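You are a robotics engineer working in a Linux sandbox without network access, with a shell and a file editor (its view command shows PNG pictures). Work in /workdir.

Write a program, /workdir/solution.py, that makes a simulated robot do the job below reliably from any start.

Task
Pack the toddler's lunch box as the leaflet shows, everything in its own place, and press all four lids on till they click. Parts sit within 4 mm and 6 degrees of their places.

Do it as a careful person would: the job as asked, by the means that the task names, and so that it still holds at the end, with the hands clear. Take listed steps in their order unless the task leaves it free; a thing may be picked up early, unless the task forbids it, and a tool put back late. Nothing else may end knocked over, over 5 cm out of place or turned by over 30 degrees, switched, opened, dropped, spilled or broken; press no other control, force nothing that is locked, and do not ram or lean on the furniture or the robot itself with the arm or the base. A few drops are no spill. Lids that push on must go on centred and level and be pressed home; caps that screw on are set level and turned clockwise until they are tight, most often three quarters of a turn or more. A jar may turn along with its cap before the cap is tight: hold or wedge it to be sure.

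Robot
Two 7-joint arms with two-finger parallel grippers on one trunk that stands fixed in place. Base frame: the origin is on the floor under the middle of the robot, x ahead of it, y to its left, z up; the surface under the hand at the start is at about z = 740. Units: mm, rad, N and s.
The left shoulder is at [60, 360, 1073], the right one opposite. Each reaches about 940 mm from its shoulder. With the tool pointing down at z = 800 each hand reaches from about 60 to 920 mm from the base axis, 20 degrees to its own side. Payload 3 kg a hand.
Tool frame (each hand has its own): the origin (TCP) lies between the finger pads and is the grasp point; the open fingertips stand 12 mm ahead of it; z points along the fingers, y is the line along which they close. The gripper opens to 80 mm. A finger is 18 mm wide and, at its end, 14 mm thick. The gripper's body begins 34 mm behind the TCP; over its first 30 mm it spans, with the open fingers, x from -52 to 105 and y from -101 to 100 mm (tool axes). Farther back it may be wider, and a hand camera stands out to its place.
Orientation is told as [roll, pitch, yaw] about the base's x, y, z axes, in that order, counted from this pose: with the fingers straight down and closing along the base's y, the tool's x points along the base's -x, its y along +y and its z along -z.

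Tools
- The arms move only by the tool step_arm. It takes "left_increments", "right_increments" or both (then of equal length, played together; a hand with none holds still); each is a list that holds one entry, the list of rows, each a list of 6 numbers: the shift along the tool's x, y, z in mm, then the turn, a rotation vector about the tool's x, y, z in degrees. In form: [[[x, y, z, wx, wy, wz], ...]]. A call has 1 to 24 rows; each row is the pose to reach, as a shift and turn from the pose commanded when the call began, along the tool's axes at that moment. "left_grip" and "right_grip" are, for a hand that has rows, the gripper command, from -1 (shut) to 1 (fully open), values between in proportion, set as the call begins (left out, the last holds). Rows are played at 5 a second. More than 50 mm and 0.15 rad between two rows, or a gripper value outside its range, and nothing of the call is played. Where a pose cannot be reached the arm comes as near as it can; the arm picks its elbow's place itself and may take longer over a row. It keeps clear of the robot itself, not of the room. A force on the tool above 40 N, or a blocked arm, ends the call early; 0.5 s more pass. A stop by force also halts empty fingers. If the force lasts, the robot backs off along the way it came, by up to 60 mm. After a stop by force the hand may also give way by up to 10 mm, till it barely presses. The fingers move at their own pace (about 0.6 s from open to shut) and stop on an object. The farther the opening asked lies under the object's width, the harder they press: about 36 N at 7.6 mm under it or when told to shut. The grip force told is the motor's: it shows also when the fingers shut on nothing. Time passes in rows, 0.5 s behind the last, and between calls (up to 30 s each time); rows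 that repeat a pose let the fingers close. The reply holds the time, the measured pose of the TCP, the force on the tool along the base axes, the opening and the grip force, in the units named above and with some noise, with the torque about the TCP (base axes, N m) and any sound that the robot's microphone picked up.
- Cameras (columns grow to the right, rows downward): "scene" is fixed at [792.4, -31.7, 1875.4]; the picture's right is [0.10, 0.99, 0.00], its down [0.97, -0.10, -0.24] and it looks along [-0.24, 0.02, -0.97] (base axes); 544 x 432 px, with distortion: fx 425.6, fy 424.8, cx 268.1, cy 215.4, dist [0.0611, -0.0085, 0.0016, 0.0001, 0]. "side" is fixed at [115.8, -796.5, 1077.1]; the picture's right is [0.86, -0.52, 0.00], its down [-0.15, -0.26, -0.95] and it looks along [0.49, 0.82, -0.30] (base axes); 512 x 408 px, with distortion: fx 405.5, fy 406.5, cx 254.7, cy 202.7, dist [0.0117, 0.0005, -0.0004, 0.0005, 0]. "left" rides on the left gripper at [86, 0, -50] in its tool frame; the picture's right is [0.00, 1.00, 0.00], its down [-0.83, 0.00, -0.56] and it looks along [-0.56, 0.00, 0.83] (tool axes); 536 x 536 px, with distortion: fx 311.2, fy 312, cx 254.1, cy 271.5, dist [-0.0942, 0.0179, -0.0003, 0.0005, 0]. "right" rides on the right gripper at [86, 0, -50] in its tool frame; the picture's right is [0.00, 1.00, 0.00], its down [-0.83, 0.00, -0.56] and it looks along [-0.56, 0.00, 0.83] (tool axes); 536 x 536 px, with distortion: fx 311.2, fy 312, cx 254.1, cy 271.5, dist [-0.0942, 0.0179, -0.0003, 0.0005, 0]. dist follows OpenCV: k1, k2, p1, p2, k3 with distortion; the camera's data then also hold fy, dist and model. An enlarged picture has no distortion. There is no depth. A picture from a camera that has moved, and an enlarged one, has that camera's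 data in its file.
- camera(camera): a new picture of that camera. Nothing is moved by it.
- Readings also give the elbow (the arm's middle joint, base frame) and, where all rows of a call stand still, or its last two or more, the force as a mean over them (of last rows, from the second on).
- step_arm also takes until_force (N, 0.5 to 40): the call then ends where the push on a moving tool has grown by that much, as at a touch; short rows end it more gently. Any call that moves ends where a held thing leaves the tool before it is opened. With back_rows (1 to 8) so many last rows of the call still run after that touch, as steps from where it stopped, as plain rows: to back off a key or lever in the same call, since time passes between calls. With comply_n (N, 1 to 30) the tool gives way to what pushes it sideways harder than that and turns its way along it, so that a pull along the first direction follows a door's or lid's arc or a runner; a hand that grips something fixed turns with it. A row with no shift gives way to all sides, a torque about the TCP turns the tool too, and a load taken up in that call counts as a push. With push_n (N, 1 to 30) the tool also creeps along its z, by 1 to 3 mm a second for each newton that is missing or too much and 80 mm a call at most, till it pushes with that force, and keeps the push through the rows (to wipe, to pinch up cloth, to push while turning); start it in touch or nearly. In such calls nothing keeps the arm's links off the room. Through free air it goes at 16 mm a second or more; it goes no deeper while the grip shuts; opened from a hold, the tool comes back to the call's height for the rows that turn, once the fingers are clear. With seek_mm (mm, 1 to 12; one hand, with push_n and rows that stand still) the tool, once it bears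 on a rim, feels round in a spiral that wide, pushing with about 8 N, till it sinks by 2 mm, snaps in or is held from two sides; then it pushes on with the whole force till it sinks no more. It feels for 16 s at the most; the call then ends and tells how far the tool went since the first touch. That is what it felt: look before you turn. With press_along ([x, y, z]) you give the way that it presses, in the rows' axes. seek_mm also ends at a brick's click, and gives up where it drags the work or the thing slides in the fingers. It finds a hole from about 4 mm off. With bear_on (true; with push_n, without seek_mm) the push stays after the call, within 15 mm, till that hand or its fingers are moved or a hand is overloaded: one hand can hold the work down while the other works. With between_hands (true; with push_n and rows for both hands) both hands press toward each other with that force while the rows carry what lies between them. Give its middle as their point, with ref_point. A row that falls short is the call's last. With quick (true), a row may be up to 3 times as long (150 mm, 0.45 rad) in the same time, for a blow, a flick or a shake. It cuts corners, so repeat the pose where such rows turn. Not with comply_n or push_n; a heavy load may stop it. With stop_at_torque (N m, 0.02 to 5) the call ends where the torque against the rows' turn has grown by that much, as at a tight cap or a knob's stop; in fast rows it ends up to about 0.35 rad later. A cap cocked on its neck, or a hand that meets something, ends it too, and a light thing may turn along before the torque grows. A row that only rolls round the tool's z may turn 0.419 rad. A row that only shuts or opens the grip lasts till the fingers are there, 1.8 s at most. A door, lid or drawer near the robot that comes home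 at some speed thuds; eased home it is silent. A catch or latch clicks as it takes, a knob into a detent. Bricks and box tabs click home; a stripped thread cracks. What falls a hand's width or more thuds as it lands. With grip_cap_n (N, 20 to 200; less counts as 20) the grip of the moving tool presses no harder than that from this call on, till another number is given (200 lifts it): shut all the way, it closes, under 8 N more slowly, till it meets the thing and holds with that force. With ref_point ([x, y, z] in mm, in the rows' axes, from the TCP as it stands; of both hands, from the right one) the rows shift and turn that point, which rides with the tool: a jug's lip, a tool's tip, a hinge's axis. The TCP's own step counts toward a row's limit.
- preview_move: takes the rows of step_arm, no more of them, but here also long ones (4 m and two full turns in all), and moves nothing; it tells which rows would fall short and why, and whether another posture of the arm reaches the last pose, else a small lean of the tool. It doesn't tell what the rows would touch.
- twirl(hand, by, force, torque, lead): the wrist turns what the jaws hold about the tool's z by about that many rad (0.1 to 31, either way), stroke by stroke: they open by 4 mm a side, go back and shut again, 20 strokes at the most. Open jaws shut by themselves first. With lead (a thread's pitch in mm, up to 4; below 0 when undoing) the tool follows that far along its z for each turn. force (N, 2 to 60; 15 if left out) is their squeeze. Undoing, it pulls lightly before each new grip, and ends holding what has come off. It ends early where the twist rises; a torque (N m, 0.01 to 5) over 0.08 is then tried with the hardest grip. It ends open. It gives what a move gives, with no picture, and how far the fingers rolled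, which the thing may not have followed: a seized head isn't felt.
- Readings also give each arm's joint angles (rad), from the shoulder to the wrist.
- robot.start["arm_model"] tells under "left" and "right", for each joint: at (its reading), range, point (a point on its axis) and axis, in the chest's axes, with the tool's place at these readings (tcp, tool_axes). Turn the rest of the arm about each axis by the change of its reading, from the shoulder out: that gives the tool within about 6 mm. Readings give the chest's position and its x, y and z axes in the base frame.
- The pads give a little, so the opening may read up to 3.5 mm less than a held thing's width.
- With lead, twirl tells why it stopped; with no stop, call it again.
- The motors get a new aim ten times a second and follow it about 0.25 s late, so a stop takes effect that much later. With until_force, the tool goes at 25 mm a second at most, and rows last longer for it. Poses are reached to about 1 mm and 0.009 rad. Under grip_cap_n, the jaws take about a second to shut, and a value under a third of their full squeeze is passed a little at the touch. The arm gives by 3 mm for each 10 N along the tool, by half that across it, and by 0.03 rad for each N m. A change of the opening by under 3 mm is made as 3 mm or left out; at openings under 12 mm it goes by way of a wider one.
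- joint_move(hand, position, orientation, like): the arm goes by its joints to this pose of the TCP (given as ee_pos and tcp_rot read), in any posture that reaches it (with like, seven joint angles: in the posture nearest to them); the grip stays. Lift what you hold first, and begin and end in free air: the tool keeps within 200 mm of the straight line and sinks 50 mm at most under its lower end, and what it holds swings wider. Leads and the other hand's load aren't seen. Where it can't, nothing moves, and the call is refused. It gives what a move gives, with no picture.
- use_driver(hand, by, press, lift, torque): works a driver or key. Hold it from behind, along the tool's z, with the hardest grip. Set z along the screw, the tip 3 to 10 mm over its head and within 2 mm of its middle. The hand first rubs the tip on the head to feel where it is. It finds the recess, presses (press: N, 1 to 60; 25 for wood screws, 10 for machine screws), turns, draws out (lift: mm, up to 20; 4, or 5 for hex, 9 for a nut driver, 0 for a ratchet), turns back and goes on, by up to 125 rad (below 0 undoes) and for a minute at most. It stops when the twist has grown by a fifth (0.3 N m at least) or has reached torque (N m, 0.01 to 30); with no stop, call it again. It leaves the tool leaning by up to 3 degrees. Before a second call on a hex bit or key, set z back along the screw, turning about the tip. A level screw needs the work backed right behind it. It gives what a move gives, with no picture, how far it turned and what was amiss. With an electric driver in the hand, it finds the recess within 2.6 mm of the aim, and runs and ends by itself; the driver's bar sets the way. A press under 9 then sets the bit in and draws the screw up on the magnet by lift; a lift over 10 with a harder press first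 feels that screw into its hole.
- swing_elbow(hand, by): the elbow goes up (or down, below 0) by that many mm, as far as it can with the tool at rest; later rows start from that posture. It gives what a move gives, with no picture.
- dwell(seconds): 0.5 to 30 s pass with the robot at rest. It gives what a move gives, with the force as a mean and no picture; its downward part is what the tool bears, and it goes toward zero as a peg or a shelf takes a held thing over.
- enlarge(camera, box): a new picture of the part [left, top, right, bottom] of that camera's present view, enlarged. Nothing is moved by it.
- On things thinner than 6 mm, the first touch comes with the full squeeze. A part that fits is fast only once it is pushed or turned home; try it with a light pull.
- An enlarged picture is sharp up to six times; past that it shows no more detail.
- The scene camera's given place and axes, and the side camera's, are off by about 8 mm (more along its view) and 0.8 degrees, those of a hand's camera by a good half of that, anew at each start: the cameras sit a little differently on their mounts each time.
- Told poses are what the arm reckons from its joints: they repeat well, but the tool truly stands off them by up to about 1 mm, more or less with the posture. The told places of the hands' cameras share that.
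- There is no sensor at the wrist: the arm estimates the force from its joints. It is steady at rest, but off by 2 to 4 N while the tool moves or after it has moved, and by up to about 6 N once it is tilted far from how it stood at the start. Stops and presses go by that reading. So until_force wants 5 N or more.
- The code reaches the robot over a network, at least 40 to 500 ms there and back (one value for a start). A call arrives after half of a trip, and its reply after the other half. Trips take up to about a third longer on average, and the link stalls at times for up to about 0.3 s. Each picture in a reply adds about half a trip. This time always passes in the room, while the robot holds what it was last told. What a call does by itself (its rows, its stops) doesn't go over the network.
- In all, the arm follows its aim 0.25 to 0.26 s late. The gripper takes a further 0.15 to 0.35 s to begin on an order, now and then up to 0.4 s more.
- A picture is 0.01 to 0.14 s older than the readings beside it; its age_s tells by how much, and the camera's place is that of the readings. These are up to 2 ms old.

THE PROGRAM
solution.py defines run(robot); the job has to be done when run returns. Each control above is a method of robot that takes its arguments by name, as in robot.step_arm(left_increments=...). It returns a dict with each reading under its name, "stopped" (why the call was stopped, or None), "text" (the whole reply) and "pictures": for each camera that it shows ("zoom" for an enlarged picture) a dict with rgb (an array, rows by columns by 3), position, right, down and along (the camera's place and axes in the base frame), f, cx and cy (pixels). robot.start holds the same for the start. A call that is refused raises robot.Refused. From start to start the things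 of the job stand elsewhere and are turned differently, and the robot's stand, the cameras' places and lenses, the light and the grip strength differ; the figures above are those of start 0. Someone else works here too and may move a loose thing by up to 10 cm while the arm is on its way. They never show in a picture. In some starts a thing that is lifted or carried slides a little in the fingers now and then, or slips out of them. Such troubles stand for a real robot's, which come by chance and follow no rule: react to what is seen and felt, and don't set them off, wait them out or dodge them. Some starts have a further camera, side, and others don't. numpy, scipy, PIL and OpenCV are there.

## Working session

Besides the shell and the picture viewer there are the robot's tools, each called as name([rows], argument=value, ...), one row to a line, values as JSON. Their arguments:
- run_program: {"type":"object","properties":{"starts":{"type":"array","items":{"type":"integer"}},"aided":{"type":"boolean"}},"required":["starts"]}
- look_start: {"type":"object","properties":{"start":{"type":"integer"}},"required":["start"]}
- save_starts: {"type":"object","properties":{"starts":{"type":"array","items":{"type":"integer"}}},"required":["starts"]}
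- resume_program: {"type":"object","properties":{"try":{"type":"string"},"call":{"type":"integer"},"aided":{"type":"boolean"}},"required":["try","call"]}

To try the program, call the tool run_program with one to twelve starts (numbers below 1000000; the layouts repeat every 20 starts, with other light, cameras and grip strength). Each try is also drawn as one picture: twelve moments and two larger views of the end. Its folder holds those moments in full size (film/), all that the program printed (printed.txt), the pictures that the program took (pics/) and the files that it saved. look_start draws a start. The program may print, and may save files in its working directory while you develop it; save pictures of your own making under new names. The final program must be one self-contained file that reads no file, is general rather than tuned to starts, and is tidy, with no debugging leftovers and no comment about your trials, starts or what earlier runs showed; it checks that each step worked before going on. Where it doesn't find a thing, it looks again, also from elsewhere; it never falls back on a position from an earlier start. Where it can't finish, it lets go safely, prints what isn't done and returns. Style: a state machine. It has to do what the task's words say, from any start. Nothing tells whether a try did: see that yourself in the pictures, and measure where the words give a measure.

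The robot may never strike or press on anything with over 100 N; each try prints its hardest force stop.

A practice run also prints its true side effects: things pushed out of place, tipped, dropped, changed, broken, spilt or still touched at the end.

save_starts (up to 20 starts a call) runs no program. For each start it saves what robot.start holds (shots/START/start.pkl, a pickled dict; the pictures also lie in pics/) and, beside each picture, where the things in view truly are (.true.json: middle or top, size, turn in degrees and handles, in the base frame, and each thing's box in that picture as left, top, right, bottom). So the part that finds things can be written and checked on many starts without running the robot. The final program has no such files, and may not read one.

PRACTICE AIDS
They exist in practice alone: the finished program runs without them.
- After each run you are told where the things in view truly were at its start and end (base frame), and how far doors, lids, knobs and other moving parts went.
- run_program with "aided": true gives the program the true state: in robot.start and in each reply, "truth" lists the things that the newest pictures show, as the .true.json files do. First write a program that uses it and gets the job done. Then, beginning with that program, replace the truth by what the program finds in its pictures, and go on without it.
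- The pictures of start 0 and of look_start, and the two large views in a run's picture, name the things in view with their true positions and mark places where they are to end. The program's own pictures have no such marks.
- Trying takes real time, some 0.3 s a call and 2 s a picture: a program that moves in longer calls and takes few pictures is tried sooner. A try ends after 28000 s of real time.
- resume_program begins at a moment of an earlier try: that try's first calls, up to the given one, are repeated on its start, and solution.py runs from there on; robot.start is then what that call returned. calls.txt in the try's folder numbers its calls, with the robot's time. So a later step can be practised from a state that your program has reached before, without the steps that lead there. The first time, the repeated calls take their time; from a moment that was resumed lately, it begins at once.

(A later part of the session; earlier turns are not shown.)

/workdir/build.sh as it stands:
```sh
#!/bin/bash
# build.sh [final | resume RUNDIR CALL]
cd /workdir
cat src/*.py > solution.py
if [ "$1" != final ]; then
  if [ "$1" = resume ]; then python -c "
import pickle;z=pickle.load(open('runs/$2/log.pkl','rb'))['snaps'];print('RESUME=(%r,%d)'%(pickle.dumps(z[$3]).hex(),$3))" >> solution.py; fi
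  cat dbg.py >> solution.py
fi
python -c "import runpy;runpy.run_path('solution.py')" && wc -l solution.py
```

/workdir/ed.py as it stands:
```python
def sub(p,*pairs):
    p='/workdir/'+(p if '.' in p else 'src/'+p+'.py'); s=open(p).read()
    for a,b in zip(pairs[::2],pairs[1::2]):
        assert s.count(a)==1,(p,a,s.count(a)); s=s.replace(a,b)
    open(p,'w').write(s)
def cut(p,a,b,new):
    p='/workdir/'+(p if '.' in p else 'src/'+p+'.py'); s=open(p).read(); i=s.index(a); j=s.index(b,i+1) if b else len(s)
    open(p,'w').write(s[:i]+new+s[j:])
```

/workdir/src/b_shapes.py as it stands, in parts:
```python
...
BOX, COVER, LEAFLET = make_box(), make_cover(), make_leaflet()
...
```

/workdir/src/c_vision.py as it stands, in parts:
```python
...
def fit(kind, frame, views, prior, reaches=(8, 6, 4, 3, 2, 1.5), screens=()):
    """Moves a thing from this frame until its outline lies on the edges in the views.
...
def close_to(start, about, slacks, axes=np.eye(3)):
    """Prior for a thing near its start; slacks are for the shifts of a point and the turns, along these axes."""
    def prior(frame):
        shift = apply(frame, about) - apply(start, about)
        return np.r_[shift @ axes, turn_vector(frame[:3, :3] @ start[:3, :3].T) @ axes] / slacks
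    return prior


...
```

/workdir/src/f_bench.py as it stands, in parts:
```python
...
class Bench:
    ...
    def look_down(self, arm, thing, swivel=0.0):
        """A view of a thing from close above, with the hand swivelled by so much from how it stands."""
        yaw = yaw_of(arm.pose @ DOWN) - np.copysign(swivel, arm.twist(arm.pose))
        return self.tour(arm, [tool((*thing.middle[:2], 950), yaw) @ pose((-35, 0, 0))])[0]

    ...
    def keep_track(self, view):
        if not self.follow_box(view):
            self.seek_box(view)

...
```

```bash
cd /workdir; python - <<'E'
from ed import sub
sub('f_bench', '''        best = fit(shape, frame, [view], close_to(frame, pads, (1, 1, 0.4, roll, 0.005, 0.003), axes), (4, 2.5, 1.5))
''', '''        across = 0.1 if kind is COVER else 1        # the jaws centre it better than its few edges in view can tell
        best = fit(shape, frame, [view], close_to(frame, pads, (1, across, 0.4, roll, 0.005, 0.003), axes), (4, 2.5, 1.5))
''')
sub('f_bench', '''prior = close_to(start, pads, (1, 1, 3, max(roll, 0.01), 0.08, 0.01), axes)''', '''prior = close_to(start, pads, (1, across, 3, max(roll, 0.01), 0.08, 0.01), axes)''')
sub('g_packer', '''            self.faults += thing.overturned
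''', '''            self.faults += thing.overturned
        if self.kind is COVER and plan.spot is not None:
            bench.keep_track(bench.look_down(arm, bench.box))
''')
sub('g_packer', '''(aside > 3.5 or shift > 6 or angle''', '''(aside > 3.5 or shift > 10 or angle''')
E
./build.sh; cat src/a_core.py | sed -n 1,251p
```

```text
2246 solution.py
"""Packs a toddler's lunch box as its leaflet shows, with two arms and their hand cameras.

The program is a state machine (class Packer). It calibrates both hand cameras on the box,
surveys the table, and takes each part through find, plan, grasp, carry, set, press and check.
Poses are 4 x 4 matrices in the base frame; lengths are in mm, angles in rad, forces in N.
"""
from contextlib import suppress
from copy import copy
from dataclasses import dataclass, field, replace
from functools import cached_property, lru_cache
from itertools import product

import cv2
import numpy as np
from scipy.spatial.transform import Rotation

TABLE = 740.0
DEG, QUARTER = np.pi / 180, np.pi / 2
UP = np.array([0.0, 0.0, 1.0])


# ----------------------------------------------------------------------------- geometry

def turn(vector):
    """Rotation matrix of a rotation vector."""
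    return cv2.Rodrigues(np.asarray(vector, float))[0]


def turn_vector(matrix):
    return Rotation.from_matrix(matrix).as_rotvec()


def pose(position=(0, 0, 0), rotation=None):
    result = np.eye(4)
    result[:3, 3] = position
    if rotation is not None:
        result[:3, :3] = rotation
    return result


def level(x, y, z, yaw=0.0):
    return pose((x, y, z), turn((0, 0, yaw)))


def inverse(frame):
    return pose(-frame[:3, :3].T @ frame[:3, 3], frame[:3, :3].T)


def apply(frame, points):
    return np.asarray(points, float) @ frame[:3, :3].T + frame[:3, 3]


def shifted(frame, shift):
    return pose(frame[:3, 3] + shift, frame[:3, :3])


def raised_to(frame, height):
    return shifted(frame, UP * (height - frame[2, 3]))


def unit(vector):
    return vector / (np.linalg.norm(vector, axis=-1, keepdims=True) + 1e-12)


def wrap(angle, period=2 * np.pi):
    return (angle + period / 2) % period - period / 2


def lean_of(axis):
    """The horizontal rotation vector that takes the vertical to this axis."""
    across = np.array([-axis[1], axis[0], 0.0])
    return unit(across) * np.arctan2(np.linalg.norm(across), axis[2])


def tilt_of(frame):
    return np.arccos(np.clip(frame[2, 2], -1, 1))


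def yaw_of(frame):
    upright = turn(-lean_of(frame[:3, 2])) @ frame[:3, :3]
    return np.arctan2(upright[1, 0], upright[0, 0])


def gap(first, second):
    """Horizontal distance between two poses."""
    return np.linalg.norm(first[:2, 3] - second[:2, 3])


def angle_between(first, second):
    return np.arccos(np.clip((np.trace(first[:3, :3].T @ second[:3, :3]) - 1) / 2, -1, 1))


def disc(radius):
    return cv2.getStructuringElement(cv2.MORPH_ELLIPSE, (2 * radius + 1,) * 2)


DOWN = pose(rotation=np.diag([-1.0, 1.0, -1.0]))


def tool(position, yaw, lean=(0, 0, 0)):
    """Tool pose with the fingers down, turned by yaw and then leant by a rotation vector."""
    return pose(position, turn(lean) @ turn((0, 0, yaw))) @ DOWN


# ----------------------------------------------------------------------------- arms

STILL = [0.0] * 6
FINGERTIP = 12.0            # ahead of the TCP
OUT_OF_REACH = "out of reach"


class Fault(Exception):
    """A step did not work; the state machine decides what follows."""


class Arm:
    """One arm: what it can reach, its straight moves and its gripper."""

    HAND, WRIST, UPPER_ARM, FOREARM = 207.0, 88.0, 327.0, 393.0
    SPAN, FOLDED = 715.0, 228.0     # the most and the least from shoulder to wrist
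    ELBOW_ROOM = 290.0              # kept from the other hand's home

    def __init__(self, robot, name, readings):
        self.robot, self.name, self.readings = robot, name, readings
        self.side = 1 if name == "left" else -1
        self.shoulder = np.array([60.0, 360.0 * self.side, 1073.0])
        self.home = tool((380, 440 * self.side, 1060), 0)
        self.mount, self.balance = np.zeros(6), np.ones(3)      # its camera's pose error and colour cast
        self.handicap = 0.0                                     # added to the cost of its plans
        self.clicked = False

    def read(self, key):
        return self.readings[f"{self.name}_{key}"]

    @property
    def pose(self):
        rotation = Rotation.from_euler("xyz", self.read("tcp_rot")).as_matrix()
        return pose(self.read("ee_pos"), rotation) @ DOWN

    @property
    def opening(self):
        return self.read("grip_width")

    @property
    def wound(self):
        """How far the upper arm has crept round its own axis."""
        return abs(self.read("joint angles")[2])

    def bearing(self, position):
        offset = position - self.shoulder
        return np.arctan2(offset[1], offset[0])

    def twist(self, frame):
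        """The hand's turn from the middle of the last joint's range."""
        return wrap(yaw_of(frame @ DOWN) - self.bearing(frame[:3, 3]) + self.side * 45 * DEG)

    def reserve(self, frame):
        """How much farther the arm could stretch at this pose."""
        axis = frame[:3, 2]
        offset = frame[:3, 3] - self.HAND * axis - self.shoulder
        along = offset @ axis
        across = np.sqrt(max(offset @ offset - along ** 2, 0))
        return self.SPAN - np.hypot(along, across - self.WRIST)

    def wrist_bend(self, frame):
        """About how far the hand is bent in from the line of the forearm."""
        offset = frame[:3, 3] - self.HAND * frame[:3, 2] - self.shoulder
        outward = unit(offset * (1, 1, 0))
        across, rise = offset @ outward - self.WRIST, offset[2]
        span = np.hypot(across, rise)
        opening = np.arccos(np.clip((self.FOREARM ** 2 + span ** 2 - self.UPPER_ARM ** 2) / (2 * self.FOREARM * span), -1, 1))
        return 78 * DEG + np.arctan2(rise, across) - opening - np.arcsin(frame[:3, 2] @ outward)

    def cramped(self, frame):
        """Whether the elbow would fold too far at this pose or straight above it."""
        nearest = raised_to(frame, max(frame[2, 3], self.shoulder[2] + self.HAND * frame[2, 2]))
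        return self.reserve(nearest) > self.SPAN - self.FOLDED

    def reaches(self, frame):
        return (self.reserve(frame) > 0 and not self.cramped(frame) and abs(self.twist(frame)) < 157 * DEG
                and self.wrist_bend(frame) > -22 * DEG
                and np.linalg.norm(frame[:2, 3] * (1, -1) - self.home[:2, 3]) > self.ELBOW_ROOM)

    def within_reach(self, frame):
        """The pose, moved towards the shoulder or away from it as far as need be."""
        inward = unit((self.shoulder - frame[:3, 3]) * (1, 1, 0)) * (-1 if self.cramped(frame) else 1)
        nearer = (shifted(frame, distance * inward) for distance in range(0, 300, 10))
        return next((near for near in nearer if self.reaches(near) and self.reserve(near) > 12), frame)

    def line(self, start, end, step):
        """Poses from start to end, turning the way that the last joint allows."""
        ends = []
        for frame in (start, end):
            yaw = self.twist(frame) + self.bearing(frame[:3, 3]) - self.side * 45 * DEG
            ends.append(np.r_[frame[:3, 3], yaw, lean_of(-frame[:3, 2])])
        change = ends[1] - ends[0]
        angle = abs(change[3]) + np.linalg.norm(change[4:])
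        count = int(np.ceil(max(np.linalg.norm(change[:3]) / step, angle / 0.135, 1)))
        values = ends[0] + np.arange(1, count + 1)[:, None] / count * change
        return [tool(value[:3], value[3], value[4:]) for value in values]

    def rows(self, frames):
        steps = inverse(self.pose) @ np.array(frames)
        return [[*map(float, step[:3, 3]), *map(float, turn_vector(step[:3, :3]) / DEG)] for step in steps]

    def call(self, rows, opening=None, **options):
        if opening is not None:
            options[f"{self.name}_grip"] = float(np.clip(opening / 40 - 1, -1, 1))
        reply = self.robot.step_arm(**{f"{self.name}_increments": [rows]}, **options)
        self.readings.update(reply)
        self.clicked |= "snap" in reply["text"].partition("heard")[2]
        return reply

    def move(self, *goals, step=45.0, **options):
        """Goes through the goals in straight lines; returns why it stopped early, or None."""
        frames, start = [], self.pose
        for goal in goals:
            frames += self.line(start, goal, step)
            start = goal
        frames.append(start)
        for first in range(0, len(frames), 24):
            reply = self.call(self.rows(frames[first:first + 24]), **options)
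            if reply["stopped"]:
                return reply["stopped"]
            if OUT_OF_REACH in reply["text"] and np.linalg.norm(
                    self.pose[:3, 3] - frames[first:first + 24][-1][:3, 3]) > 3:
                return OUT_OF_REACH
        return None

    def grip(self, opening, settle=False):
        """Drives the jaws to this opening with the arm at rest; on soft food they take a while to settle."""
        if self.call([STILL] * 3, opening)["stopped"] or settle:
            for _ in range(5):
                before = self.opening
                if not self.call([STILL] * 3)["stopped"] and abs(self.opening - before) < 0.5:
                    break

    def holds(self, soft=False):
        """Whether the jaws press on something. The press on soft food is faint, so it is felt several times."""
        for _ in range(4):
            if self.read("grip_force") > (0.5 if soft else 5) and self.opening > 1.5:
                return True
            self.readings.update(self.robot.dwell(seconds=0.5))
        return False

    def unwind(self):
        """Brings the joints back to their plain posture, with the hand at home."""
        plain = [0.25 * self.side, -0.7, 0.0, 2.73, 0.0, 1.1, 0.25 * self.side]
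        with suppress(self.robot.Refused):
            self.readings.update(self.robot.joint_move(
                hand=self.name, position=self.home[:3, 3].tolist(), orientation=[0.0, 0.0, 0.0], like=plain))
```

run_program(starts=[272,273,274,275,276,277,278,279,291,294,298,284], aided=true)

```text
start 272: the program ran to its end; ended at 908 s after 417 calls; force stops 0; side effects: none; picture: runs/062_start272/film.png
truly, at the start (base frame, mm): lunch box middle [619.0, 64.0, 768.0], turned -88.0 degrees; long divider middle [747.0, 359.0, 764.0], turned -81.0 degrees; short divider middle [676.0, 348.0, 764.0], turned -81.0 degrees; short divider middle [711.0, 354.0, 764.0], turned -81.0 degrees; purple snack pot middle [668.0, -231.0, 759.0], turned 160.0 degrees; green snack pot middle [441.0, -222.0, 759.0], turned 115.0 degrees; orange snack pot middle [780.0, -98.0, 759.0], turned -44.0 degrees; sandwich square middle [428.0, 156.0, 751.0], turned 104.0 degrees; rice cake middle [415.0, 394.0, 748.0], turned -171.0 degrees; sandwich square middle [581.0, 488.0, 758.0], turned -39.0 degrees; rice cake middle [468.0, 309.0, 758.0], turned -48.0 degrees; mini muffin middle [792.0, 125.0, 760.0], turned -173.0 degrees; ice pack middle [735.0, 50.0, 763.0], turned -90.0 degrees; chunky spoon middle [453.0, 79.0, 748.0], turned -11.0 degrees; chunky fork middle [491.0, -11.0, 748.0], turned -91.0 degrees; snack pot lid middle [463.0, -111.0, 745.0], turned -90.0 degrees
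truly, at the end (base frame, mm): lunch box middle [578.0, 61.0, 768.0], turned -88.0 degrees; long divider middle [560.0, 75.0, 762.0], turned -88.0 degrees; short divider middle [562.0, 40.0, 762.0], turned 2.0 degrees; short divider middle [559.0, 110.0, 762.0], turned 2.0 degrees; purple snack pot middle [594.0, 145.0, 763.0], turned -167.0 degrees; green snack pot middle [594.0, 77.0, 763.0], turned 133.0 degrees; orange snack pot middle [597.0, 9.0, 763.0], turned -26.0 degrees; sandwich square middle [524.0, 144.0, 755.0], turned 93.0 degrees; rice cake middle [528.0, 6.0, 768.0], turned -169.0 degrees; sandwich square middle [526.0, 142.0, 777.0], turned -178.0 degrees; rice cake middle [530.0, 6.0, 752.0], turned -32.0 degrees; mini muffin middle [527.0, 74.0, 764.0], turned -172.0 degrees; ice pack middle [564.0, -43.0, 767.0], turned 3.0 degrees; chunky spoon middle [644.0, 122.0, 752.0], turned -88.0 degrees; chunky fork middle [645.0, 5.0, 752.0], turned -88.0 degrees; snack pot lid middle [597.0, 9.0, 782.0], turned -90.0 degrees

start 273: the program ran to its end; ended at 950 s after 440 calls; force stops 0; side effects: none; picture: runs/062_start273/film.png
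truly, at the start (base frame, mm): lunch box middle [652.0, -42.0, 768.0], turned 96.0 degrees; long divider middle [796.0, 240.0, 764.0], turned -90.0 degrees; short divider middle [724.0, 240.0, 764.0], turned -90.0 degrees; short divider middle [760.0, 240.0, 764.0], turned -90.0 degrees; purple snack pot middle [649.0, -536.0, 759.0], turned -51.0 degrees; green snack pot middle [634.0, -435.0, 759.0], turned -86.0 degrees; orange snack pot middle [593.0, -220.0, 759.0], turned -71.0 degrees; sandwich square middle [464.0, 144.0, 751.0], turned 123.0 degrees; rice cake middle [474.0, 271.0, 748.0], turned -57.0 degrees; sandwich square middle [575.0, 365.0, 759.0], turned 22.0 degrees; rice cake middle [667.0, 467.0, 748.0], turned -82.0 degrees; mini muffin middle [866.0, 206.0, 760.0], turned 31.0 degrees; ice pack middle [851.0, 9.0, 763.0], turned 88.0 degrees; chunky spoon middle [495.0, -1.0, 748.0], turned -94.0 degrees; chunky fork middle [486.0, -129.0, 748.0], turned -146.0 degrees; snack pot lid middle [589.0, -320.0, 745.0], turned 0.0 degrees
truly, at the end (base frame, mm): lunch box middle [659.0, -42.0, 768.0], turned 96.0 degrees; long divider middle [678.0, -54.0, 762.0], turned -84.0 degrees; short divider middle [674.0, -20.0, 762.0], turned 6.0 degrees; short divider middle [682.0, -89.0, 762.0], turned 6.0 degrees; purple snack pot middle [653.0, -126.0, 763.0], turned -14.0 degrees; green snack pot middle [646.0, -59.0, 763.0], turned -64.0 degrees; orange snack pot middle [637.0, 12.0, 763.0], turned -50.0 degrees; sandwich square middle [719.0, -120.0, 755.0], turned 97.0 degrees; rice cake middle [704.0, 20.0, 768.0], turned -11.0 degrees; sandwich square middle [719.0, -119.0, 777.0], turned -84.0 degrees; rice cake middle [702.0, 18.0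, 752.0], turned -75.0 degrees; mini muffin middle [711.0, -50.0, 764.0], turned 37.0 degrees; ice pack middle [665.0, 62.0, 767.0], turned -174.0 degrees; chunky spoon middle [599.0, -108.0, 752.0], turned 96.0 degrees; chunky fork middle [586.0, 9.0, 752.0], turned 96.0 degrees; snack pot lid middle [653.0, -126.0, 782.0], turned 30.0 degrees

start 274: the program ran to its end; ended at 838 s after 450 calls; force stops 0; side effects: none; picture: runs/062_start274/film.png
truly, at the start (base frame, mm): lunch box middle [695.0, 0.0, 768.0], turned -90.0 degrees; long divider middle [880.0, 234.0, 764.0], turned -95.0 degrees; short divider middle [808.0, 240.0, 764.0], turned -95.0 degrees; short divider middle [844.0, 237.0, 764.0], turned -95.0 degrees; purple snack pot middle [582.0, -520.0, 759.0], turned -142.0 degrees; green snack pot middle [680.0, -402.0, 759.0], turned 15.0 degrees; orange snack pot middle [880.0, -108.0, 759.0], turned -176.0 degrees; sandwich square middle [830.0, 442.0, 751.0], turned 31.0 degrees; rice cake middle [633.0, 194.0, 758.0], turned 57.0 degrees; sandwich square middle [585.0, 381.0, 761.0], turned -93.0 degrees; rice cake middle [535.0, 201.0, 753.0], turned 176.0 degrees; mini muffin middle [510.0, 295.0, 760.0], turned 73.0 degrees; ice pack middle [859.0, 40.0, 763.0], turned 27.0 degrees; chunky spoon middle [551.0, 87.0, 748.0], turned 90.0 degrees; chunky fork middle [567.0, -63.0, 748.0], turned -110.0 degrees; snack pot lid middle [590.0, -178.0, 745.0], turned -71.0 degrees
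truly, at the end (base frame, mm): lunch box middle [706.0, 2.0, 768.0], turned -90.0 degrees; long divider middle [688.0, 16.0, 762.0], turned -90.0 degrees; short divider middle [688.0, -18.0, 762.0], turned 180.0 degrees; short divider middle [688.0, 51.0, 762.0], turned 0.0 degrees; purple snack pot middle [722.0, 85.0, 763.0], turned -97.0 degrees; green snack pot middle [723.0, 17.0, 763.0], turned 46.0 degrees; orange snack pot middle [721.0, -51.0, 763.0], turned -131.0 degrees; sandwich square middle [654.0, 84.0, 755.0], turned 0.0 degrees; rice cake middle [654.0, -53.0, 752.0], turned 87.0 degrees; sandwich square middle [654.0, 84.0, 777.0], turned 180.0 degrees; rice cake middle [654.0, -54.0, 768.0], turned 145.0 degrees; mini muffin middle [654.0, 17.0, 764.0], turned 101.0 degrees; ice pack middle [687.0, -101.0, 767.0], turned 0.0 degrees; chunky spoon middle [771.0, 60.0, 752.0], turned -90.0 degrees; chunky fork middle [771.0, -57.0, 752.0], turned -91.0 degrees; snack pot lid middle [723.0, 17.0, 781.0], turned -56.0 degrees

start 275: the program ran to its end; ended at 789 s after 427 calls; force stops 0; side effects: none; picture: runs/062_start275/film.png
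truly, at the start (base frame, mm): lunch box middle [604.0, -123.0, 768.0], turned -88.0 degrees; long divider middle [801.0, 189.0, 764.0], turned -87.0 degrees; short divider middle [729.0, 185.0, 764.0], turned -87.0 degrees; short divider middle [765.0, 187.0, 764.0], turned -87.0 degrees; purple snack pot middle [531.0, -322.0, 759.0], turned 168.0 degrees; green snack pot middle [546.0, -445.0, 759.0], turned -158.0 degrees; orange snack pot middle [761.0, -137.0, 759.0], turned 88.0 degrees; sandwich square middle [476.0, 130.0, 761.0], turned -161.0 degrees; rice cake middle [578.0, 52.0, 748.0], turned 176.0 degrees; sandwich square middle [583.0, 372.0, 757.0], turned 179.0 degrees; rice cake middle [534.0, 246.0, 758.0], turned 132.0 degrees; mini muffin middle [425.0, 211.0, 760.0], turned 167.0 degrees; ice pack middle [753.0, 11.0, 763.0], turned 78.0 degrees; chunky spoon middle [444.0, -16.0, 748.0], turned 125.0 degrees; chunky fork middle [440.0, -172.0, 748.0], turned 65.0 degrees; snack pot lid middle [448.0, -303.0, 745.0], turned -91.0 degrees
truly, at the end (base frame, mm): lunch box middle [607.0, -124.0, 768.0], turned -88.0 degrees; long divider middle [588.0, -109.0, 762.0], turned -88.0 degrees; short divider middle [589.0, -144.0, 762.0], turned -178.0 degrees; short divider middle [587.0, -75.0, 762.0], turned 2.0 degrees; purple snack pot middle [620.0, -39.0, 763.0], turned -160.0 degrees; green snack pot middle [622.0, -109.0, 763.0], turned -127.0 degrees; orange snack pot middle [624.0, -177.0, 763.0], turned 90.0 degrees; sandwich square middle [553.0, -42.0, 755.0], turned -178.0 degrees; rice cake middle [558.0, -179.0, 752.0], turned 113.0 degrees; sandwich square middle [553.0, -42.0, 777.0], turned -178.0 degrees; rice cake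 middle [557.0, -179.0, 768.0], turned 29.0 degrees; mini muffin middle [556.0, -111.0, 764.0], turned 64.0 degrees; ice pack middle [591.0, -227.0, 767.0], turned 2.0 degrees; chunky spoon middle [671.0, -63.0, 752.0], turned -88.0 degrees; chunky fork middle [676.0, -182.0, 752.0], turned -89.0 degrees; snack pot lid middle [623.0, -108.0, 782.0], turned -76.0 degrees

start 276: the program ran to its end; ended at 725 s after 403 calls; force stops 0; side effects: none; picture: runs/062_start276/film.png
truly, at the start (base frame, mm): lunch box middle [645.0, 6.0, 768.0], turned -88.0 degrees; long divider middle [786.0, 261.0, 764.0], turned -96.0 degrees; short divider middle [715.0, 269.0, 764.0], turned -96.0 degrees; short divider middle [750.0, 265.0, 764.0], turned -96.0 degrees; purple snack pot middle [596.0, -305.0, 759.0], turned -102.0 degrees; green snack pot middle [580.0, -506.0, 759.0], turned 153.0 degrees; orange snack pot middle [589.0, -166.0, 759.0], turned 63.0 degrees; sandwich square middle [637.0, 284.0, 761.0], turned 116.0 degrees; rice cake middle [540.0, 310.0, 758.0], turned -12.0 degrees; sandwich square middle [581.0, 397.0, 761.0], turned -88.0 degrees; rice cake middle [437.0, 282.0, 748.0], turned -52.0 degrees; mini muffin middle [529.0, 202.0, 770.0], turned 17.0 degrees; ice pack middle [785.0, -6.0, 763.0], turned -92.0 degrees; chunky spoon middle [487.0, 116.0, 748.0], turned -167.0 degrees; chunky fork middle [488.0, 21.0, 748.0], turned 122.0 degrees; snack pot lid middle [483.0, -106.0, 745.0], turned -97.0 degrees
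truly, at the end (base frame, mm): lunch box middle [647.0, 8.0, 768.0], turned -88.0 degrees; long divider middle [629.0, 22.0, 762.0], turned -88.0 degrees; short divider middle [630.0, -13.0, 762.0], turned 2.0 degrees; short divider middle [628.0, 57.0, 762.0], turned 2.0 degrees; purple snack pot middle [661.0, 93.0, 763.0], turned -70.0 degrees; green snack pot middle [662.0, 24.0, 763.0], turned -160.0 degrees; orange snack pot middle [663.0, -45.0, 763.0], turned 79.0 degrees; sandwich square middle [593.0, 90.0, 755.0], turned 92.0 degrees; rice cake middle [597.0, -48.0, 752.0], turned 5.0 degrees; sandwich square middle [593.0, 89.0, 777.0], turned -178.0 degrees; rice cake middle [599.0, -48.0, 768.0], turned -19.0 degrees; mini muffin middle [596.0, 21.0, 764.0], turned 49.0 degrees; ice pack middle [632.0, -96.0, 767.0], turned -178.0 degrees; chunky spoon middle [712.0, 69.0, 752.0], turned -88.0 degrees; chunky fork middle [715.0, -49.0, 752.0], turned -88.0 degrees; snack pot lid middle [661.0, 93.0, 782.0], turned -68.0 degrees

start 277: the program ran to its end; ended at 874 s after 468 calls; force stops 0; side effects: none; picture: runs/062_start277/film.png
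truly, at the start (base frame, mm): lunch box middle [595.0, -50.0, 768.0], turned -90.0 degrees; long divider middle [754.0, 266.0, 764.0], turned -82.0 degrees; short divider middle [683.0, 256.0, 764.0], turned -82.0 degrees; short divider middle [718.0, 261.0, 764.0], turned -82.0 degrees; purple snack pot middle [535.0, -345.0, 759.0], turned -110.0 degrees; green snack pot middle [526.0, -443.0, 759.0], turned 45.0 degrees; orange snack pot middle [549.0, -248.0, 759.0], turned -76.0 degrees; sandwich square middle [743.0, 425.0, 751.0], turned 68.0 degrees; rice cake middle [476.0, 238.0, 758.0], turned -70.0 degrees; sandwich square middle [476.0, 405.0, 758.0], turned -15.0 degrees; rice cake middle [459.0, 141.0, 754.0], turned 1.0 degrees; mini muffin middle [583.0, 155.0, 770.0], turned 105.0 degrees; ice pack middle [761.0, 80.0, 763.0], turned -149.0 degrees; chunky spoon middle [436.0, 28.0, 748.0], turned -100.0 degrees; chunky fork middle [437.0, -72.0, 748.0], turned 172.0 degrees; snack pot lid middle [450.0, -185.0, 745.0], turned -68.0 degrees
truly, at the end (base frame, mm): lunch box middle [599.0, -50.0, 768.0], turned -90.0 degrees; long divider middle [581.0, -36.0, 762.0], turned -90.0 degrees; short divider middle [581.0, -71.0, 762.0], turned 0.0 degrees; short divider middle [581.0, -1.0, 762.0], turned 0.0 degrees; purple snack pot middle [616.0, 34.0, 763.0], turned -80.0 degrees; green snack pot middle [616.0, -36.0, 763.0], turned 89.0 degrees; orange snack pot middle [615.0, -104.0, 763.0], turned -67.0 degrees; sandwich square middle [547.0, 33.0, 755.0], turned 0.0 degrees; rice cake middle [547.0, -104.0, 752.0], turned -40.0 degrees; sandwich square middle [548.0, 34.0, 777.0], turned 0.0 degrees; rice cake middle [547.0, -105.0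, 768.0], turned 25.0 degrees; mini muffin middle [549.0, -37.0, 764.0], turned 134.0 degrees; ice pack middle [580.0, -152.0, 767.0], turned 0.0 degrees; chunky spoon middle [666.0, 10.0, 752.0], turned -90.0 degrees; chunky fork middle [666.0, -109.0, 752.0], turned -90.0 degrees; snack pot lid middle [615.0, -104.0, 782.0], turned -53.0 degrees

start 278: the program ran to its end; ended at 809 s after 423 calls; force stops 0; side effects: none; picture: runs/062_start278/film.png
truly, at the start (base frame, mm): lunch box middle [685.0, -11.0, 768.0], turned -87.0 degrees; long divider middle [850.0, 298.0, 764.0], turned -91.0 degrees; short divider middle [778.0, 300.0, 764.0], turned -91.0 degrees; short divider middle [814.0, 299.0, 764.0], turned -91.0 degrees; purple snack pot middle [724.0, -193.0, 759.0], turned 63.0 degrees; green snack pot middle [613.0, -459.0, 759.0], turned 19.0 degrees; orange snack pot middle [839.0, -191.0, 759.0], turned 159.0 degrees; sandwich square middle [568.0, 495.0, 751.0], turned 117.0 degrees; rice cake middle [675.0, 229.0, 758.0], turned 162.0 degrees; sandwich square middle [799.0, 501.0, 751.0], turned 124.0 degrees; rice cake middle [708.0, 349.0, 758.0], turned 134.0 degrees; mini muffin middle [938.0, 281.0, 760.0], turned 136.0 degrees; ice pack middle [847.0, 122.0, 763.0], turned -110.0 degrees; chunky spoon middle [556.0, 79.0, 748.0], turned -80.0 degrees; chunky fork middle [532.0, -67.0, 748.0], turned -65.0 degrees; snack pot lid middle [696.0, -282.0, 745.0], turned -84.0 degrees
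truly, at the end (base frame, mm): lunch box middle [688.0, -11.0, 768.0], turned -87.0 degrees; long divider middle [670.0, 2.0, 762.0], turned -87.0 degrees; short divider middle [672.0, -32.0, 762.0], turned 3.0 degrees; short divider middle [668.0, 37.0, 762.0], turned 3.0 degrees; purple snack pot middle [699.0, 74.0, 763.0], turned 81.0 degrees; green snack pot middle [704.0, 6.0, 763.0], turned 68.0 degrees; orange snack pot middle [707.0, -63.0, 763.0], turned 163.0 degrees; sandwich square middle [633.0, 70.0, 777.0], turned 93.0 degrees; rice cake middle [639.0, -68.0, 768.0], turned -150.0 degrees; sandwich square middle [632.0, 69.0, 755.0], turned 94.0 degrees; rice cake middle [637.0, -71.0, 752.0], turned 166.0 degrees; mini muffin middle [636.0, 1.0, 764.0], turned -39.0 degrees; ice pack middle [675.0, -115.0, 767.0], turned 3.0 degrees; chunky spoon middle [752.0, 50.0, 752.0], turned -87.0 degrees; chunky fork middle [757.0, -66.0, 752.0], turned -87.0 degrees; snack pot lid middle [700.0, 74.0, 782.0], turned -54.0 degrees

start 279: the program ran to its end; ended at 956 s after 460 calls; force stops 0; side effects: none; picture: runs/062_start279/film.png
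truly, at the start (base frame, mm): lunch box middle [595.0, -150.0, 768.0], turned -90.0 degrees; long divider middle [746.0, 140.0, 764.0], turned -90.0 degrees; short divider middle [674.0, 140.0, 764.0], turned -90.0 degrees; short divider middle [710.0, 140.0, 764.0], turned -90.0 degrees; purple snack pot middle [579.0, -541.0, 759.0], turned 129.0 degrees; green snack pot middle [466.0, -569.0, 759.0], turned -62.0 degrees; orange snack pot middle [526.0, -330.0, 759.0], turned -22.0 degrees; sandwich square middle [521.0, 23.0, 761.0], turned -177.0 degrees; rice cake middle [510.0, 319.0, 748.0], turned 31.0 degrees; sandwich square middle [630.0, 294.0, 756.0], turned 28.0 degrees; rice cake middle [395.0, 101.0, 748.0], turned 62.0 degrees; mini muffin middle [854.0, 239.0, 760.0], turned -93.0 degrees; ice pack middle [735.0, -111.0, 763.0], turned -105.0 degrees; chunky spoon middle [441.0, -66.0, 748.0], turned 63.0 degrees; chunky fork middle [434.0, -210.0, 748.0], turned 2.0 degrees; snack pot lid middle [432.0, -322.0, 745.0], turned 28.0 degrees
truly, at the end (base frame, mm): lunch box middle [599.0, -149.0, 768.0], turned -90.0 degrees; long divider middle [581.0, -135.0, 762.0], turned -90.0 degrees; short divider middle [581.0, -169.0, 762.0], turned 180.0 degrees; short divider middle [581.0, -101.0, 762.0], turned 0.0 degrees; purple snack pot middle [615.0, -66.0, 763.0], turned 174.0 degrees; green snack pot middle [615.0, -135.0, 763.0], turned -18.0 degrees; orange snack pot middle [615.0, -203.0, 763.0], turned -7.0 degrees; sandwich square middle [547.0, -66.0, 755.0], turned -180.0 degrees; rice cake middle [547.0, -204.0, 768.0], turned -74.0 degrees; sandwich square middle [548.0, -65.0, 777.0], turned 0.0 degrees; rice cake middle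 [547.0, -204.0, 752.0], turned -28.0 degrees; mini muffin middle [546.0, -137.0, 764.0], turned 147.0 degrees; ice pack middle [580.0, -252.0, 767.0], turned 180.0 degrees; chunky spoon middle [665.0, -88.0, 752.0], turned -90.0 degrees; chunky fork middle [665.0, -207.0, 752.0], turned -90.0 degrees; snack pot lid middle [615.0, -67.0, 782.0], turned 58.0 degrees

start 291: the program ran to its end; ended at 884 s after 431 calls; force stops 0; side effects: none; picture: runs/062_start291/film.png
truly, at the start (base frame, mm): lunch box middle [649.0, -92.0, 768.0], turned -90.0 degrees; long divider middle [827.0, 202.0, 764.0], turned -91.0 degrees; short divider middle [755.0, 202.0, 764.0], turned -91.0 degrees; short divider middle [791.0, 202.0, 764.0], turned -91.0 degrees; purple snack pot middle [546.0, -547.0, 759.0], turned 98.0 degrees; green snack pot middle [703.0, -273.0, 759.0], turned -24.0 degrees; orange snack pot middle [583.0, -262.0, 759.0], turned 112.0 degrees; sandwich square middle [484.0, 309.0, 757.0], turned -53.0 degrees; rice cake middle [492.0, 189.0, 756.0], turned -142.0 degrees; sandwich square middle [617.0, 384.0, 751.0], turned -129.0 degrees; rice cake middle [507.0, 108.0, 758.0], turned -90.0 degrees; mini muffin middle [648.0, 209.0, 770.0], turned -148.0 degrees; ice pack middle [821.0, -122.0, 763.0], turned -111.0 degrees; chunky spoon middle [481.0, -62.0, 748.0], turned 65.0 degrees; chunky fork middle [499.0, -217.0, 748.0], turned -95.0 degrees; snack pot lid middle [673.0, -444.0, 745.0], turned 169.0 degrees
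truly, at the end (base frame, mm): lunch box middle [651.0, -91.0, 768.0], turned -91.0 degrees; long divider middle [634.0, -77.0, 762.0], turned -91.0 degrees; short divider middle [633.0, -111.0, 762.0], turned -1.0 degrees; short divider middle [634.0, -42.0, 762.0], turned -1.0 degrees; purple snack pot middle [667.0, -8.0, 763.0], turned 142.0 degrees; green snack pot middle [668.0, -76.0, 763.0], turned -9.0 degrees; orange snack pot middle [668.0, -144.0, 763.0], turned 111.0 degrees; sandwich square middle [601.0, -6.0, 777.0], turned -90.0 degrees; rice cake middle [598.0, -145.0, 768.0], turned 71.0 degrees; sandwich square middle [600.0, -7.0, 755.0], turned 179.0 degrees; rice cake middle [599.0, -146.0, 752.0], turned -143.0 degrees; mini muffin middle [599.0, -75.0, 764.0], turned -119.0 degrees; ice pack middle [632.0, -194.0, 767.0], turned 180.0 degrees; chunky spoon middle [720.0, -32.0, 752.0], turned -91.0 degrees; chunky fork middle [716.0, -150.0, 752.0], turned -91.0 degrees; snack pot lid middle [667.0, -7.0, 782.0], turned -145.0 degrees

start 294: the program ran to its end; ended at 1020 s after 587 calls; force stops 0; side effects: none; picture: runs/062_start294/film.png
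truly, at the start (base frame, mm): lunch box middle [695.0, 0.0, 768.0], turned -90.0 degrees; long divider middle [880.0, 234.0, 764.0], turned -95.0 degrees; short divider middle [808.0, 240.0, 764.0], turned -95.0 degrees; short divider middle [844.0, 237.0, 764.0], turned -95.0 degrees; purple snack pot middle [582.0, -520.0, 759.0], turned -142.0 degrees; green snack pot middle [680.0, -402.0, 759.0], turned 15.0 degrees; orange snack pot middle [880.0, -108.0, 759.0], turned -176.0 degrees; sandwich square middle [830.0, 442.0, 751.0], turned 31.0 degrees; rice cake middle [633.0, 194.0, 758.0], turned 57.0 degrees; sandwich square middle [585.0, 381.0, 761.0], turned -93.0 degrees; rice cake middle [535.0, 201.0, 753.0], turned 176.0 degrees; mini muffin middle [510.0, 295.0, 760.0], turned 73.0 degrees; ice pack middle [859.0, 40.0, 763.0], turned 27.0 degrees; chunky spoon middle [551.0, 87.0, 748.0], turned 90.0 degrees; chunky fork middle [567.0, -63.0, 748.0], turned -110.0 degrees; snack pot lid middle [590.0, -178.0, 745.0], turned -71.0 degrees
truly, at the end (base frame, mm): lunch box middle [702.0, 3.0, 768.0], turned -90.0 degrees; long divider middle [684.0, 17.0, 762.0], turned -90.0 degrees; short divider middle [684.0, -17.0, 762.0], turned 0.0 degrees; short divider middle [684.0, 51.0, 762.0], turned 0.0 degrees; purple snack pot middle [719.0, 86.0, 763.0], turned -97.0 degrees; green snack pot middle [718.0, 16.0, 763.0], turned 38.0 degrees; orange snack pot middle [718.0, -52.0, 763.0], turned -131.0 degrees; sandwich square middle [650.0, 86.0, 755.0], turned -1.0 degrees; rice cake middle [649.0, -53.0, 752.0], turned 116.0 degrees; sandwich square middle [651.0, 86.0, 777.0], turned 180.0 degrees; rice cake middle [648.0, -51.0, 768.0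], turned 160.0 degrees; mini muffin middle [651.0, 19.0, 764.0], turned 103.0 degrees; ice pack middle [683.0, -101.0, 767.0], turned 0.0 degrees; chunky spoon middle [769.0, 61.0, 752.0], turned -91.0 degrees; chunky fork middle [768.0, -57.0, 752.0], turned -90.0 degrees; snack pot lid middle [718.0, 16.0, 782.0], turned -48.0 degrees

start 298: the program ran to its end; ended at 825 s after 425 calls; force stops 0; side effects: none; picture: runs/062_start298/film.png
truly, at the start (base frame, mm): lunch box middle [685.0, -11.0, 768.0], turned -87.0 degrees; long divider middle [850.0, 298.0, 764.0], turned -91.0 degrees; short divider middle [778.0, 300.0, 764.0], turned -91.0 degrees; short divider middle [814.0, 299.0, 764.0], turned -91.0 degrees; purple snack pot middle [724.0, -193.0, 759.0], turned 63.0 degrees; green snack pot middle [613.0, -459.0, 759.0], turned 19.0 degrees; orange snack pot middle [839.0, -191.0, 759.0], turned 159.0 degrees; sandwich square middle [568.0, 495.0, 751.0], turned 117.0 degrees; rice cake middle [675.0, 229.0, 758.0], turned 162.0 degrees; sandwich square middle [799.0, 501.0, 751.0], turned 124.0 degrees; rice cake middle [708.0, 349.0, 758.0], turned 134.0 degrees; mini muffin middle [938.0, 281.0, 760.0], turned 136.0 degrees; ice pack middle [847.0, 122.0, 763.0], turned -110.0 degrees; chunky spoon middle [556.0, 79.0, 748.0], turned -80.0 degrees; chunky fork middle [532.0, -67.0, 748.0], turned -65.0 degrees; snack pot lid middle [696.0, -282.0, 745.0], turned -84.0 degrees
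truly, at the end (base frame, mm): lunch box middle [692.0, -9.0, 768.0], turned -88.0 degrees; long divider middle [674.0, 4.0, 762.0], turned -88.0 degrees; short divider middle [675.0, -29.0, 762.0], turned 2.0 degrees; short divider middle [672.0, 39.0, 762.0], turned 2.0 degrees; purple snack pot middle [704.0, 77.0, 763.0], turned 81.0 degrees; green snack pot middle [707.0, 8.0, 763.0], turned 67.0 degrees; orange snack pot middle [710.0, -62.0, 763.0], turned 162.0 degrees; sandwich square middle [637.0, 72.0, 777.0], turned 92.0 degrees; rice cake middle [643.0, -65.0, 768.0], turned -150.0 degrees; sandwich square middle [636.0, 72.0, 755.0], turned 92.0 degrees; rice cake middle [643.0, -67.0, 752.0], turned 165.0 degrees; mini muffin middle [640.0, 4.0, 764.0], turned -41.0 degrees; ice pack middle [678.0, -113.0, 767.0], turned 3.0 degrees; chunky spoon middle [756.0, 52.0, 752.0], turned -87.0 degrees; chunky fork middle [761.0, -65.0, 752.0], turned -88.0 degrees; snack pot lid middle [704.0, 77.0, 781.0], turned -53.0 degrees

start 284: the program ran to its end; ended at 520 s after 235 calls; force stops 0; side effects: none; picture: runs/062_start284/film.png
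truly, at the start (base frame, mm): lunch box middle [644.0, 8.0, 768.0], turned -94.0 degrees; long divider middle [791.0, 269.0, 764.0], turned -93.0 degrees; short divider middle [719.0, 273.0, 764.0], turned -93.0 degrees; short divider middle [755.0, 271.0, 764.0], turned -93.0 degrees; purple snack pot middle [604.0, -299.0, 759.0], turned 125.0 degrees; green snack pot middle [614.0, -403.0, 759.0], turned -75.0 degrees; orange snack pot middle [573.0, -190.0, 759.0], turned 66.0 degrees; sandwich square middle [497.0, 367.0, 760.0], turned -69.0 degrees; rice cake middle [596.0, 237.0, 758.0], turned -46.0 degrees; sandwich square middle [481.0, 250.0, 756.0], turned -66.0 degrees; rice cake middle [689.0, 455.0, 748.0], turned -180.0 degrees; mini muffin middle [895.0, 303.0, 760.0], turned 145.0 degrees; ice pack middle [830.0, 32.0, 763.0], turned -66.0 degrees; chunky spoon middle [466.0, 90.0, 748.0], turned -95.0 degrees; chunky fork middle [504.0, -35.0, 748.0], turned -82.0 degrees; snack pot lid middle [480.0, -173.0, 745.0], turned 179.0 degrees
truly, at the end (base frame, mm): lunch box middle [642.0, 7.0, 768.0], turned -94.0 degrees; long divider middle [626.0, 23.0, 762.0], turned -94.0 degrees; short divider middle [624.0, -12.0, 762.0], turned -4.0 degrees; short divider middle [736.0, 273.0, 758.0], turned -93.0 degrees; purple snack pot middle [604.0, -299.0, 759.0], turned 125.0 degrees; green snack pot middle [614.0, -403.0, 759.0], turned -75.0 degrees; orange snack pot middle [573.0, -190.0, 759.0], turned 66.0 degrees; sandwich square middle [497.0, 367.0, 760.0], turned -69.0 degrees; rice cake middle [596.0, 237.0, 758.0], turned -46.0 degrees; sandwich square middle [481.0, 250.0, 756.0], turned -66.0 degrees; rice cake middle [689.0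, 455.0, 748.0], turned -180.0 degrees; mini muffin middle [895.0, 303.0, 760.0], turned 145.0 degrees; ice pack middle [830.0, 32.0, 763.0], turned -66.0 degrees; chunky spoon middle [466.0, 90.0, 748.0], turned -95.0 degrees; chunky fork middle [504.0, -35.0, 748.0], turned -82.0 degrees; snack pot lid middle [480.0, -173.0, 745.0], turned 179.0 degrees
```

```bash
cd /workdir; python rep.py 062 284 294; python ev2.py 062; tail -qn2 runs/062*/dbg.txt | grep -c "packed and shut"; cut -c1-220 runs/062_start284/dbg.txt | sed -n '/FIND short/,$p' | head -50
```

```text
== 062_start284 ['END #235 t520 cpu60']
  short divider: it does not go down into its place
  short divider: it is no longer where it was
  SEEK [(array([735.8, 274.1, 757.8]), 's0.90', False, 'err[-0.2  1.1 -0.2] y-0.2 t90/90'), (array([627.5, -11.3, 762. ]), 's0.97', True, 'err[ 3.5  0.7 -0. ] y-0.3 t0/0'
  short divider: via [460.   0. 960.]
  short divider: there is none that a hand can take
  short divider: the jaws did not get hold of it
  Not done: short divider, orange pot, green pot, purple pot, pot lid, pot lid, pot lid, muffin, rice cake, sandwich, rice cake, san
== 062_start294 ['END #587 t1020 cpu63']
  green pot: it did not come up with the hand
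  SEEK [(array([ 680.6, -399.2,  759. ]), 's0.98', False, 'err[ 0.6 -0.2 -0. ] y0.0 t0/0')] find
  pot lid: off[ 2.8 -1.1  0. ] TRUE-
  NUDGE check
  sandwich: off[-0.7 -2.5  0. ] TRUE-err[1.5 2.5 0. ] y0.0 t0/0
  ice pack: off[ 4.4 -0.   0. ] TRUE-err[-1.   1.  -0.2] y0.0 t0/0
  NUDGE check
  ice pack: off[-3.2 -0.8  0. ] TRUE-err[ 4.   2.  -0.2] y0.0 t0/0
  box lid: off[3.4 2.5 0. ]
062_start272 15 parts; worst ['purple snack pot 3.4', 'snack pot lid 2.6', 'orange snack pot 2.5'] angle 1
062_start273 15 parts; worst ['rice cake 2.6', 'rice cake 2.5', 'orange snack pot 1.7'] angle 1
062_start274 15 parts; worst ['chunky spoon 1.7', 'snack pot lid 1.7', 'sandwich square 1.6'] angle 1
062_start275 15 parts; worst ['ice pack 1.7', 'chunky fork 1.7', 'snack pot lid 1.5'] angle 1
062_start276 15 parts; worst ['snack pot lid 1.8', 'purple snack pot 1.7', 'orange snack pot 1.7'] angle 0
062_start277 15 parts; worst ['mini muffin 2.1', 'purple snack pot 1.6', 'green snack pot 1.6'] angle 0
062_start278 15 parts; worst ['rice cake 3.8', 'green snack pot 2.1', 'orange snack pot 1.7'] angle 1
062_start279 15 parts; worst ['mini muffin 2.9', 'chunky spoon 2.3', 'snack pot lid 1.7'] angle 0
062_start284 2 parts; worst ['short divider 1.4', 'long divider 1.0'] angle 0
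062_start291 15 parts; worst ['orange snack pot 3.0', 'chunky spoon 2.1', 'rice cake 1.5'] angle 1
062_start294 15 parts; worst ['rice cake 2.5', 'rice cake 2.1', 'snack pot lid 1.7'] angle 1
062_start298 15 parts; worst ['snack pot lid 2.1', 'purple snack pot 2.1', 'green snack pot 2.0'] angle 1
11
FIND short divider #55 t144 cpu31 j3 0.3 0.2
  plan left c2 at[719.6 274.2 764. ] pick t0 c1 o23 l0.0 g(-19,p0) place z774 fall0 
    relocate short divider v57 s0.99 n82 d[-0.8  0.9  0. ] a0.1 err[-0.2  2.   0. ] y-0.2 t0/0
    close_in short divider v59 s0.83 n82 d[0.  0.1 0. ] a0.1 err[-0.2  2.1  0. ] y-0.2 t0/0
    grasp #62 w3.5/38.6
    load_in_hand short divider v65 s0.96 n52 d[0.4 1.  0.1] a0.1 err[-0.5  0.5 -0.1] y-0.4 t0/0
    follow_box lunch box v65 s0.93 n175 d[ 0.1 -0.2  0.1] a0.0 err[-0.2  0.5 -0.5] y-0.2 t0/0
    lower #69 d[ 0.5 -0.5 -0.2] w3.5/39.0
     #74 l [625.2  -4.8 793.2] F[ 1.7 -0.7  0.6] w0.0/26.7 row 9 (left hand): the force on the tool changed by as much as w 
    follow_box lunch box v77 s1.00 n203 d[ 0.4 -0.3 -0.2] a0.0 err[-0.8  1.2 -0.8] y-0.2 t0/0
    measure short divider v77 s0.96 n71 d[ 2.4 -0.9  0. ] a0.2 err[1.2 0.7 0. ] y-0.3 t0/0
    CHECK off[ 2.5 -0.6  0. ] TRUE-err[-0.4  0.3  0. ] y-0.0 t0/0
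FIND short divider #77 t189 cpu32 j3 0.0 0.2
  plan left c2 at[755.6 272.4 764.1] pick t0 c1 o23 l0.0 g(-19,p0) place z774 fall0 
    relocate short divider v79 s0.99 n82 d[-2.4  0.5 -0.1] a0.2 err[-0.9  1.9  0. ] y-0.4 t0/0
    close_in short divider v81 s0.89 n82 d[0.2 0.1 0. ] a0.2 err[-0.7  2.   0. ] y-0.2 t0/0
    grasp #84 w3.5/39.1
    load_in_hand short divider v87 s0.64 n48 d[-1.   1.8 -0.2] a0.1 err[ 1.4  1.1 20.3] y0.5 t0/11
    load_in_hand short divider v87 s0.70 n53 d[-1.   1.6 -5.2] a1.1 err[ 1.4  1.  12.3] y0.8 t1/11
    follow_box lunch box v87 s0.93 n138 d[ 0.3 -0.   0. ] a0.0 err[-0.5  1.2 -0.6] y-0.2 t0/0
     #90 l [612.5  57.9 812.7] F[ 2.8  0.3 -0.2] w2.8/39.1 row 11 (left hand): the force on the tool changed by as much as  
short divider: it does not go down into its place
RECOVER short divider #90 t216 cpu33 j3 0.0 0.2
    load_in_hand short divider v93 s0.59 n46 d[-0.1  1.1 -0.2] a0.1 err[-0.2 -0.5 19.6] y-0.2 t0/11
    load_in_hand short divider v93 s0.60 n49 d[-0.6  0.5 -2.6] a1.0 err[-0.7 -1.  14.1] y-0.4 t1/11
     #96 l [754.8 290.9 802. ] F[1.4 0.2 1.4] w2.8/38.6 row 14 (left hand): the force on the tool changed by as much as  
short divider: it does not go down into its place
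RECOVER short divider #96 t228 cpu34 j3 0.2 0.2
    load_in_hand short divider v99 s0.65 n47 d[-0.6  0.  -0.1] a0.2 err[ 0.3  1.9 15.4] y-0.2 t0/0
    load_in_hand short divider v99 s0.71 n48 d[-0.9 -0.  -3. ] a3.7 err[0.  1.8 9.4] y-0.3 t4/0
     #102 l [755.6 291.6 801.7] F[1.5 0.5 1.2] w2.8/38.9 row 14 (left hand): the force on the tool changed by as much as  
short divider: it does not go down into its place
RECOVER short divider #102 t239 cpu34 j3 0.2 0.2
    load_in_hand short divider v105 s0.65 n47 d[-0.4 -0.1 -0.1] a0.2 err[ 0.7  1.7 15.1] y-0.1 t0/1
    load_in_hand short divider v105 s0.77 n49 d[-0.6 -0.1 -3.6] a3.7 err[0.5 1.7 8.7] y-0.1 t4/1
     #108 l [754.9 291.4 801.6] F[2.2 1.4 0. ] w2.8/38.9 row 14 (left hand): the force on the tool changed by as much as  
short divider: it does not go down into its place
RECOVER short divider #108 t250 cpu34 j3 0.2 0.2
    load_in_hand short divider v111 s0.69 n46 d[-0.6 -0.1 -0.1] a0.2 err[ 0.3  2.  14.5] y-0.2 t4/1
    load_in_hand short divider v111 s0.78 n46 d[-0.9 -0.4 -2.7] a4.7 err[0.2 1.7 8.9] y-0.3 t1/1
     #114 l [755.8 291.1 802.4] F[ 1.4  0.5 -0.1] w2.8/38.8 row 15 (left hand): the force on the tool changed by as much as  
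    lower #114 d[ 0.9 -1.  26. ] w2.8/38.8
FIND short divider #116 t264 cpu34 j3 0.2 0.2
  plan left c2 at[754.3 272.1 789.9] pick t0 c1 o23 l0.0 g(-19,p0) place z774 fall0 
    relocate short divider v118 s0.14 n54 d[ -2.7  -2.8 -25.9] a0.2 err[15.6 -3.7  6. ] y-0.5 t0/90
    relocate short divider v120 s0.13 n109 d[ -2.6  -2.6 -25.9] a0.2 err[15.7 -3.5  6. ] y-0.5 t0/90
short divider: it is no longer where it was
    seek_dropped short divider v126 s0.90 n246 d[ 0.1 -0.  -0.6] a0.3 err[-0.2  1.1 -0.2] y-0.2 t90/90
  SEEK [(array([735.8, 274.1, 757.8]), 's0.90', False, 'err[-0.2  1.1 -0.2] y-0.2 t90/90'), (array([627.5, -11.3, 762. ]), 's0.97', True, 'err[ 3.5  0.7 -0. ] y-0.3 t0/0')] find
FIND short divider #126 t286 cpu38 j3 0.4 0.2
```

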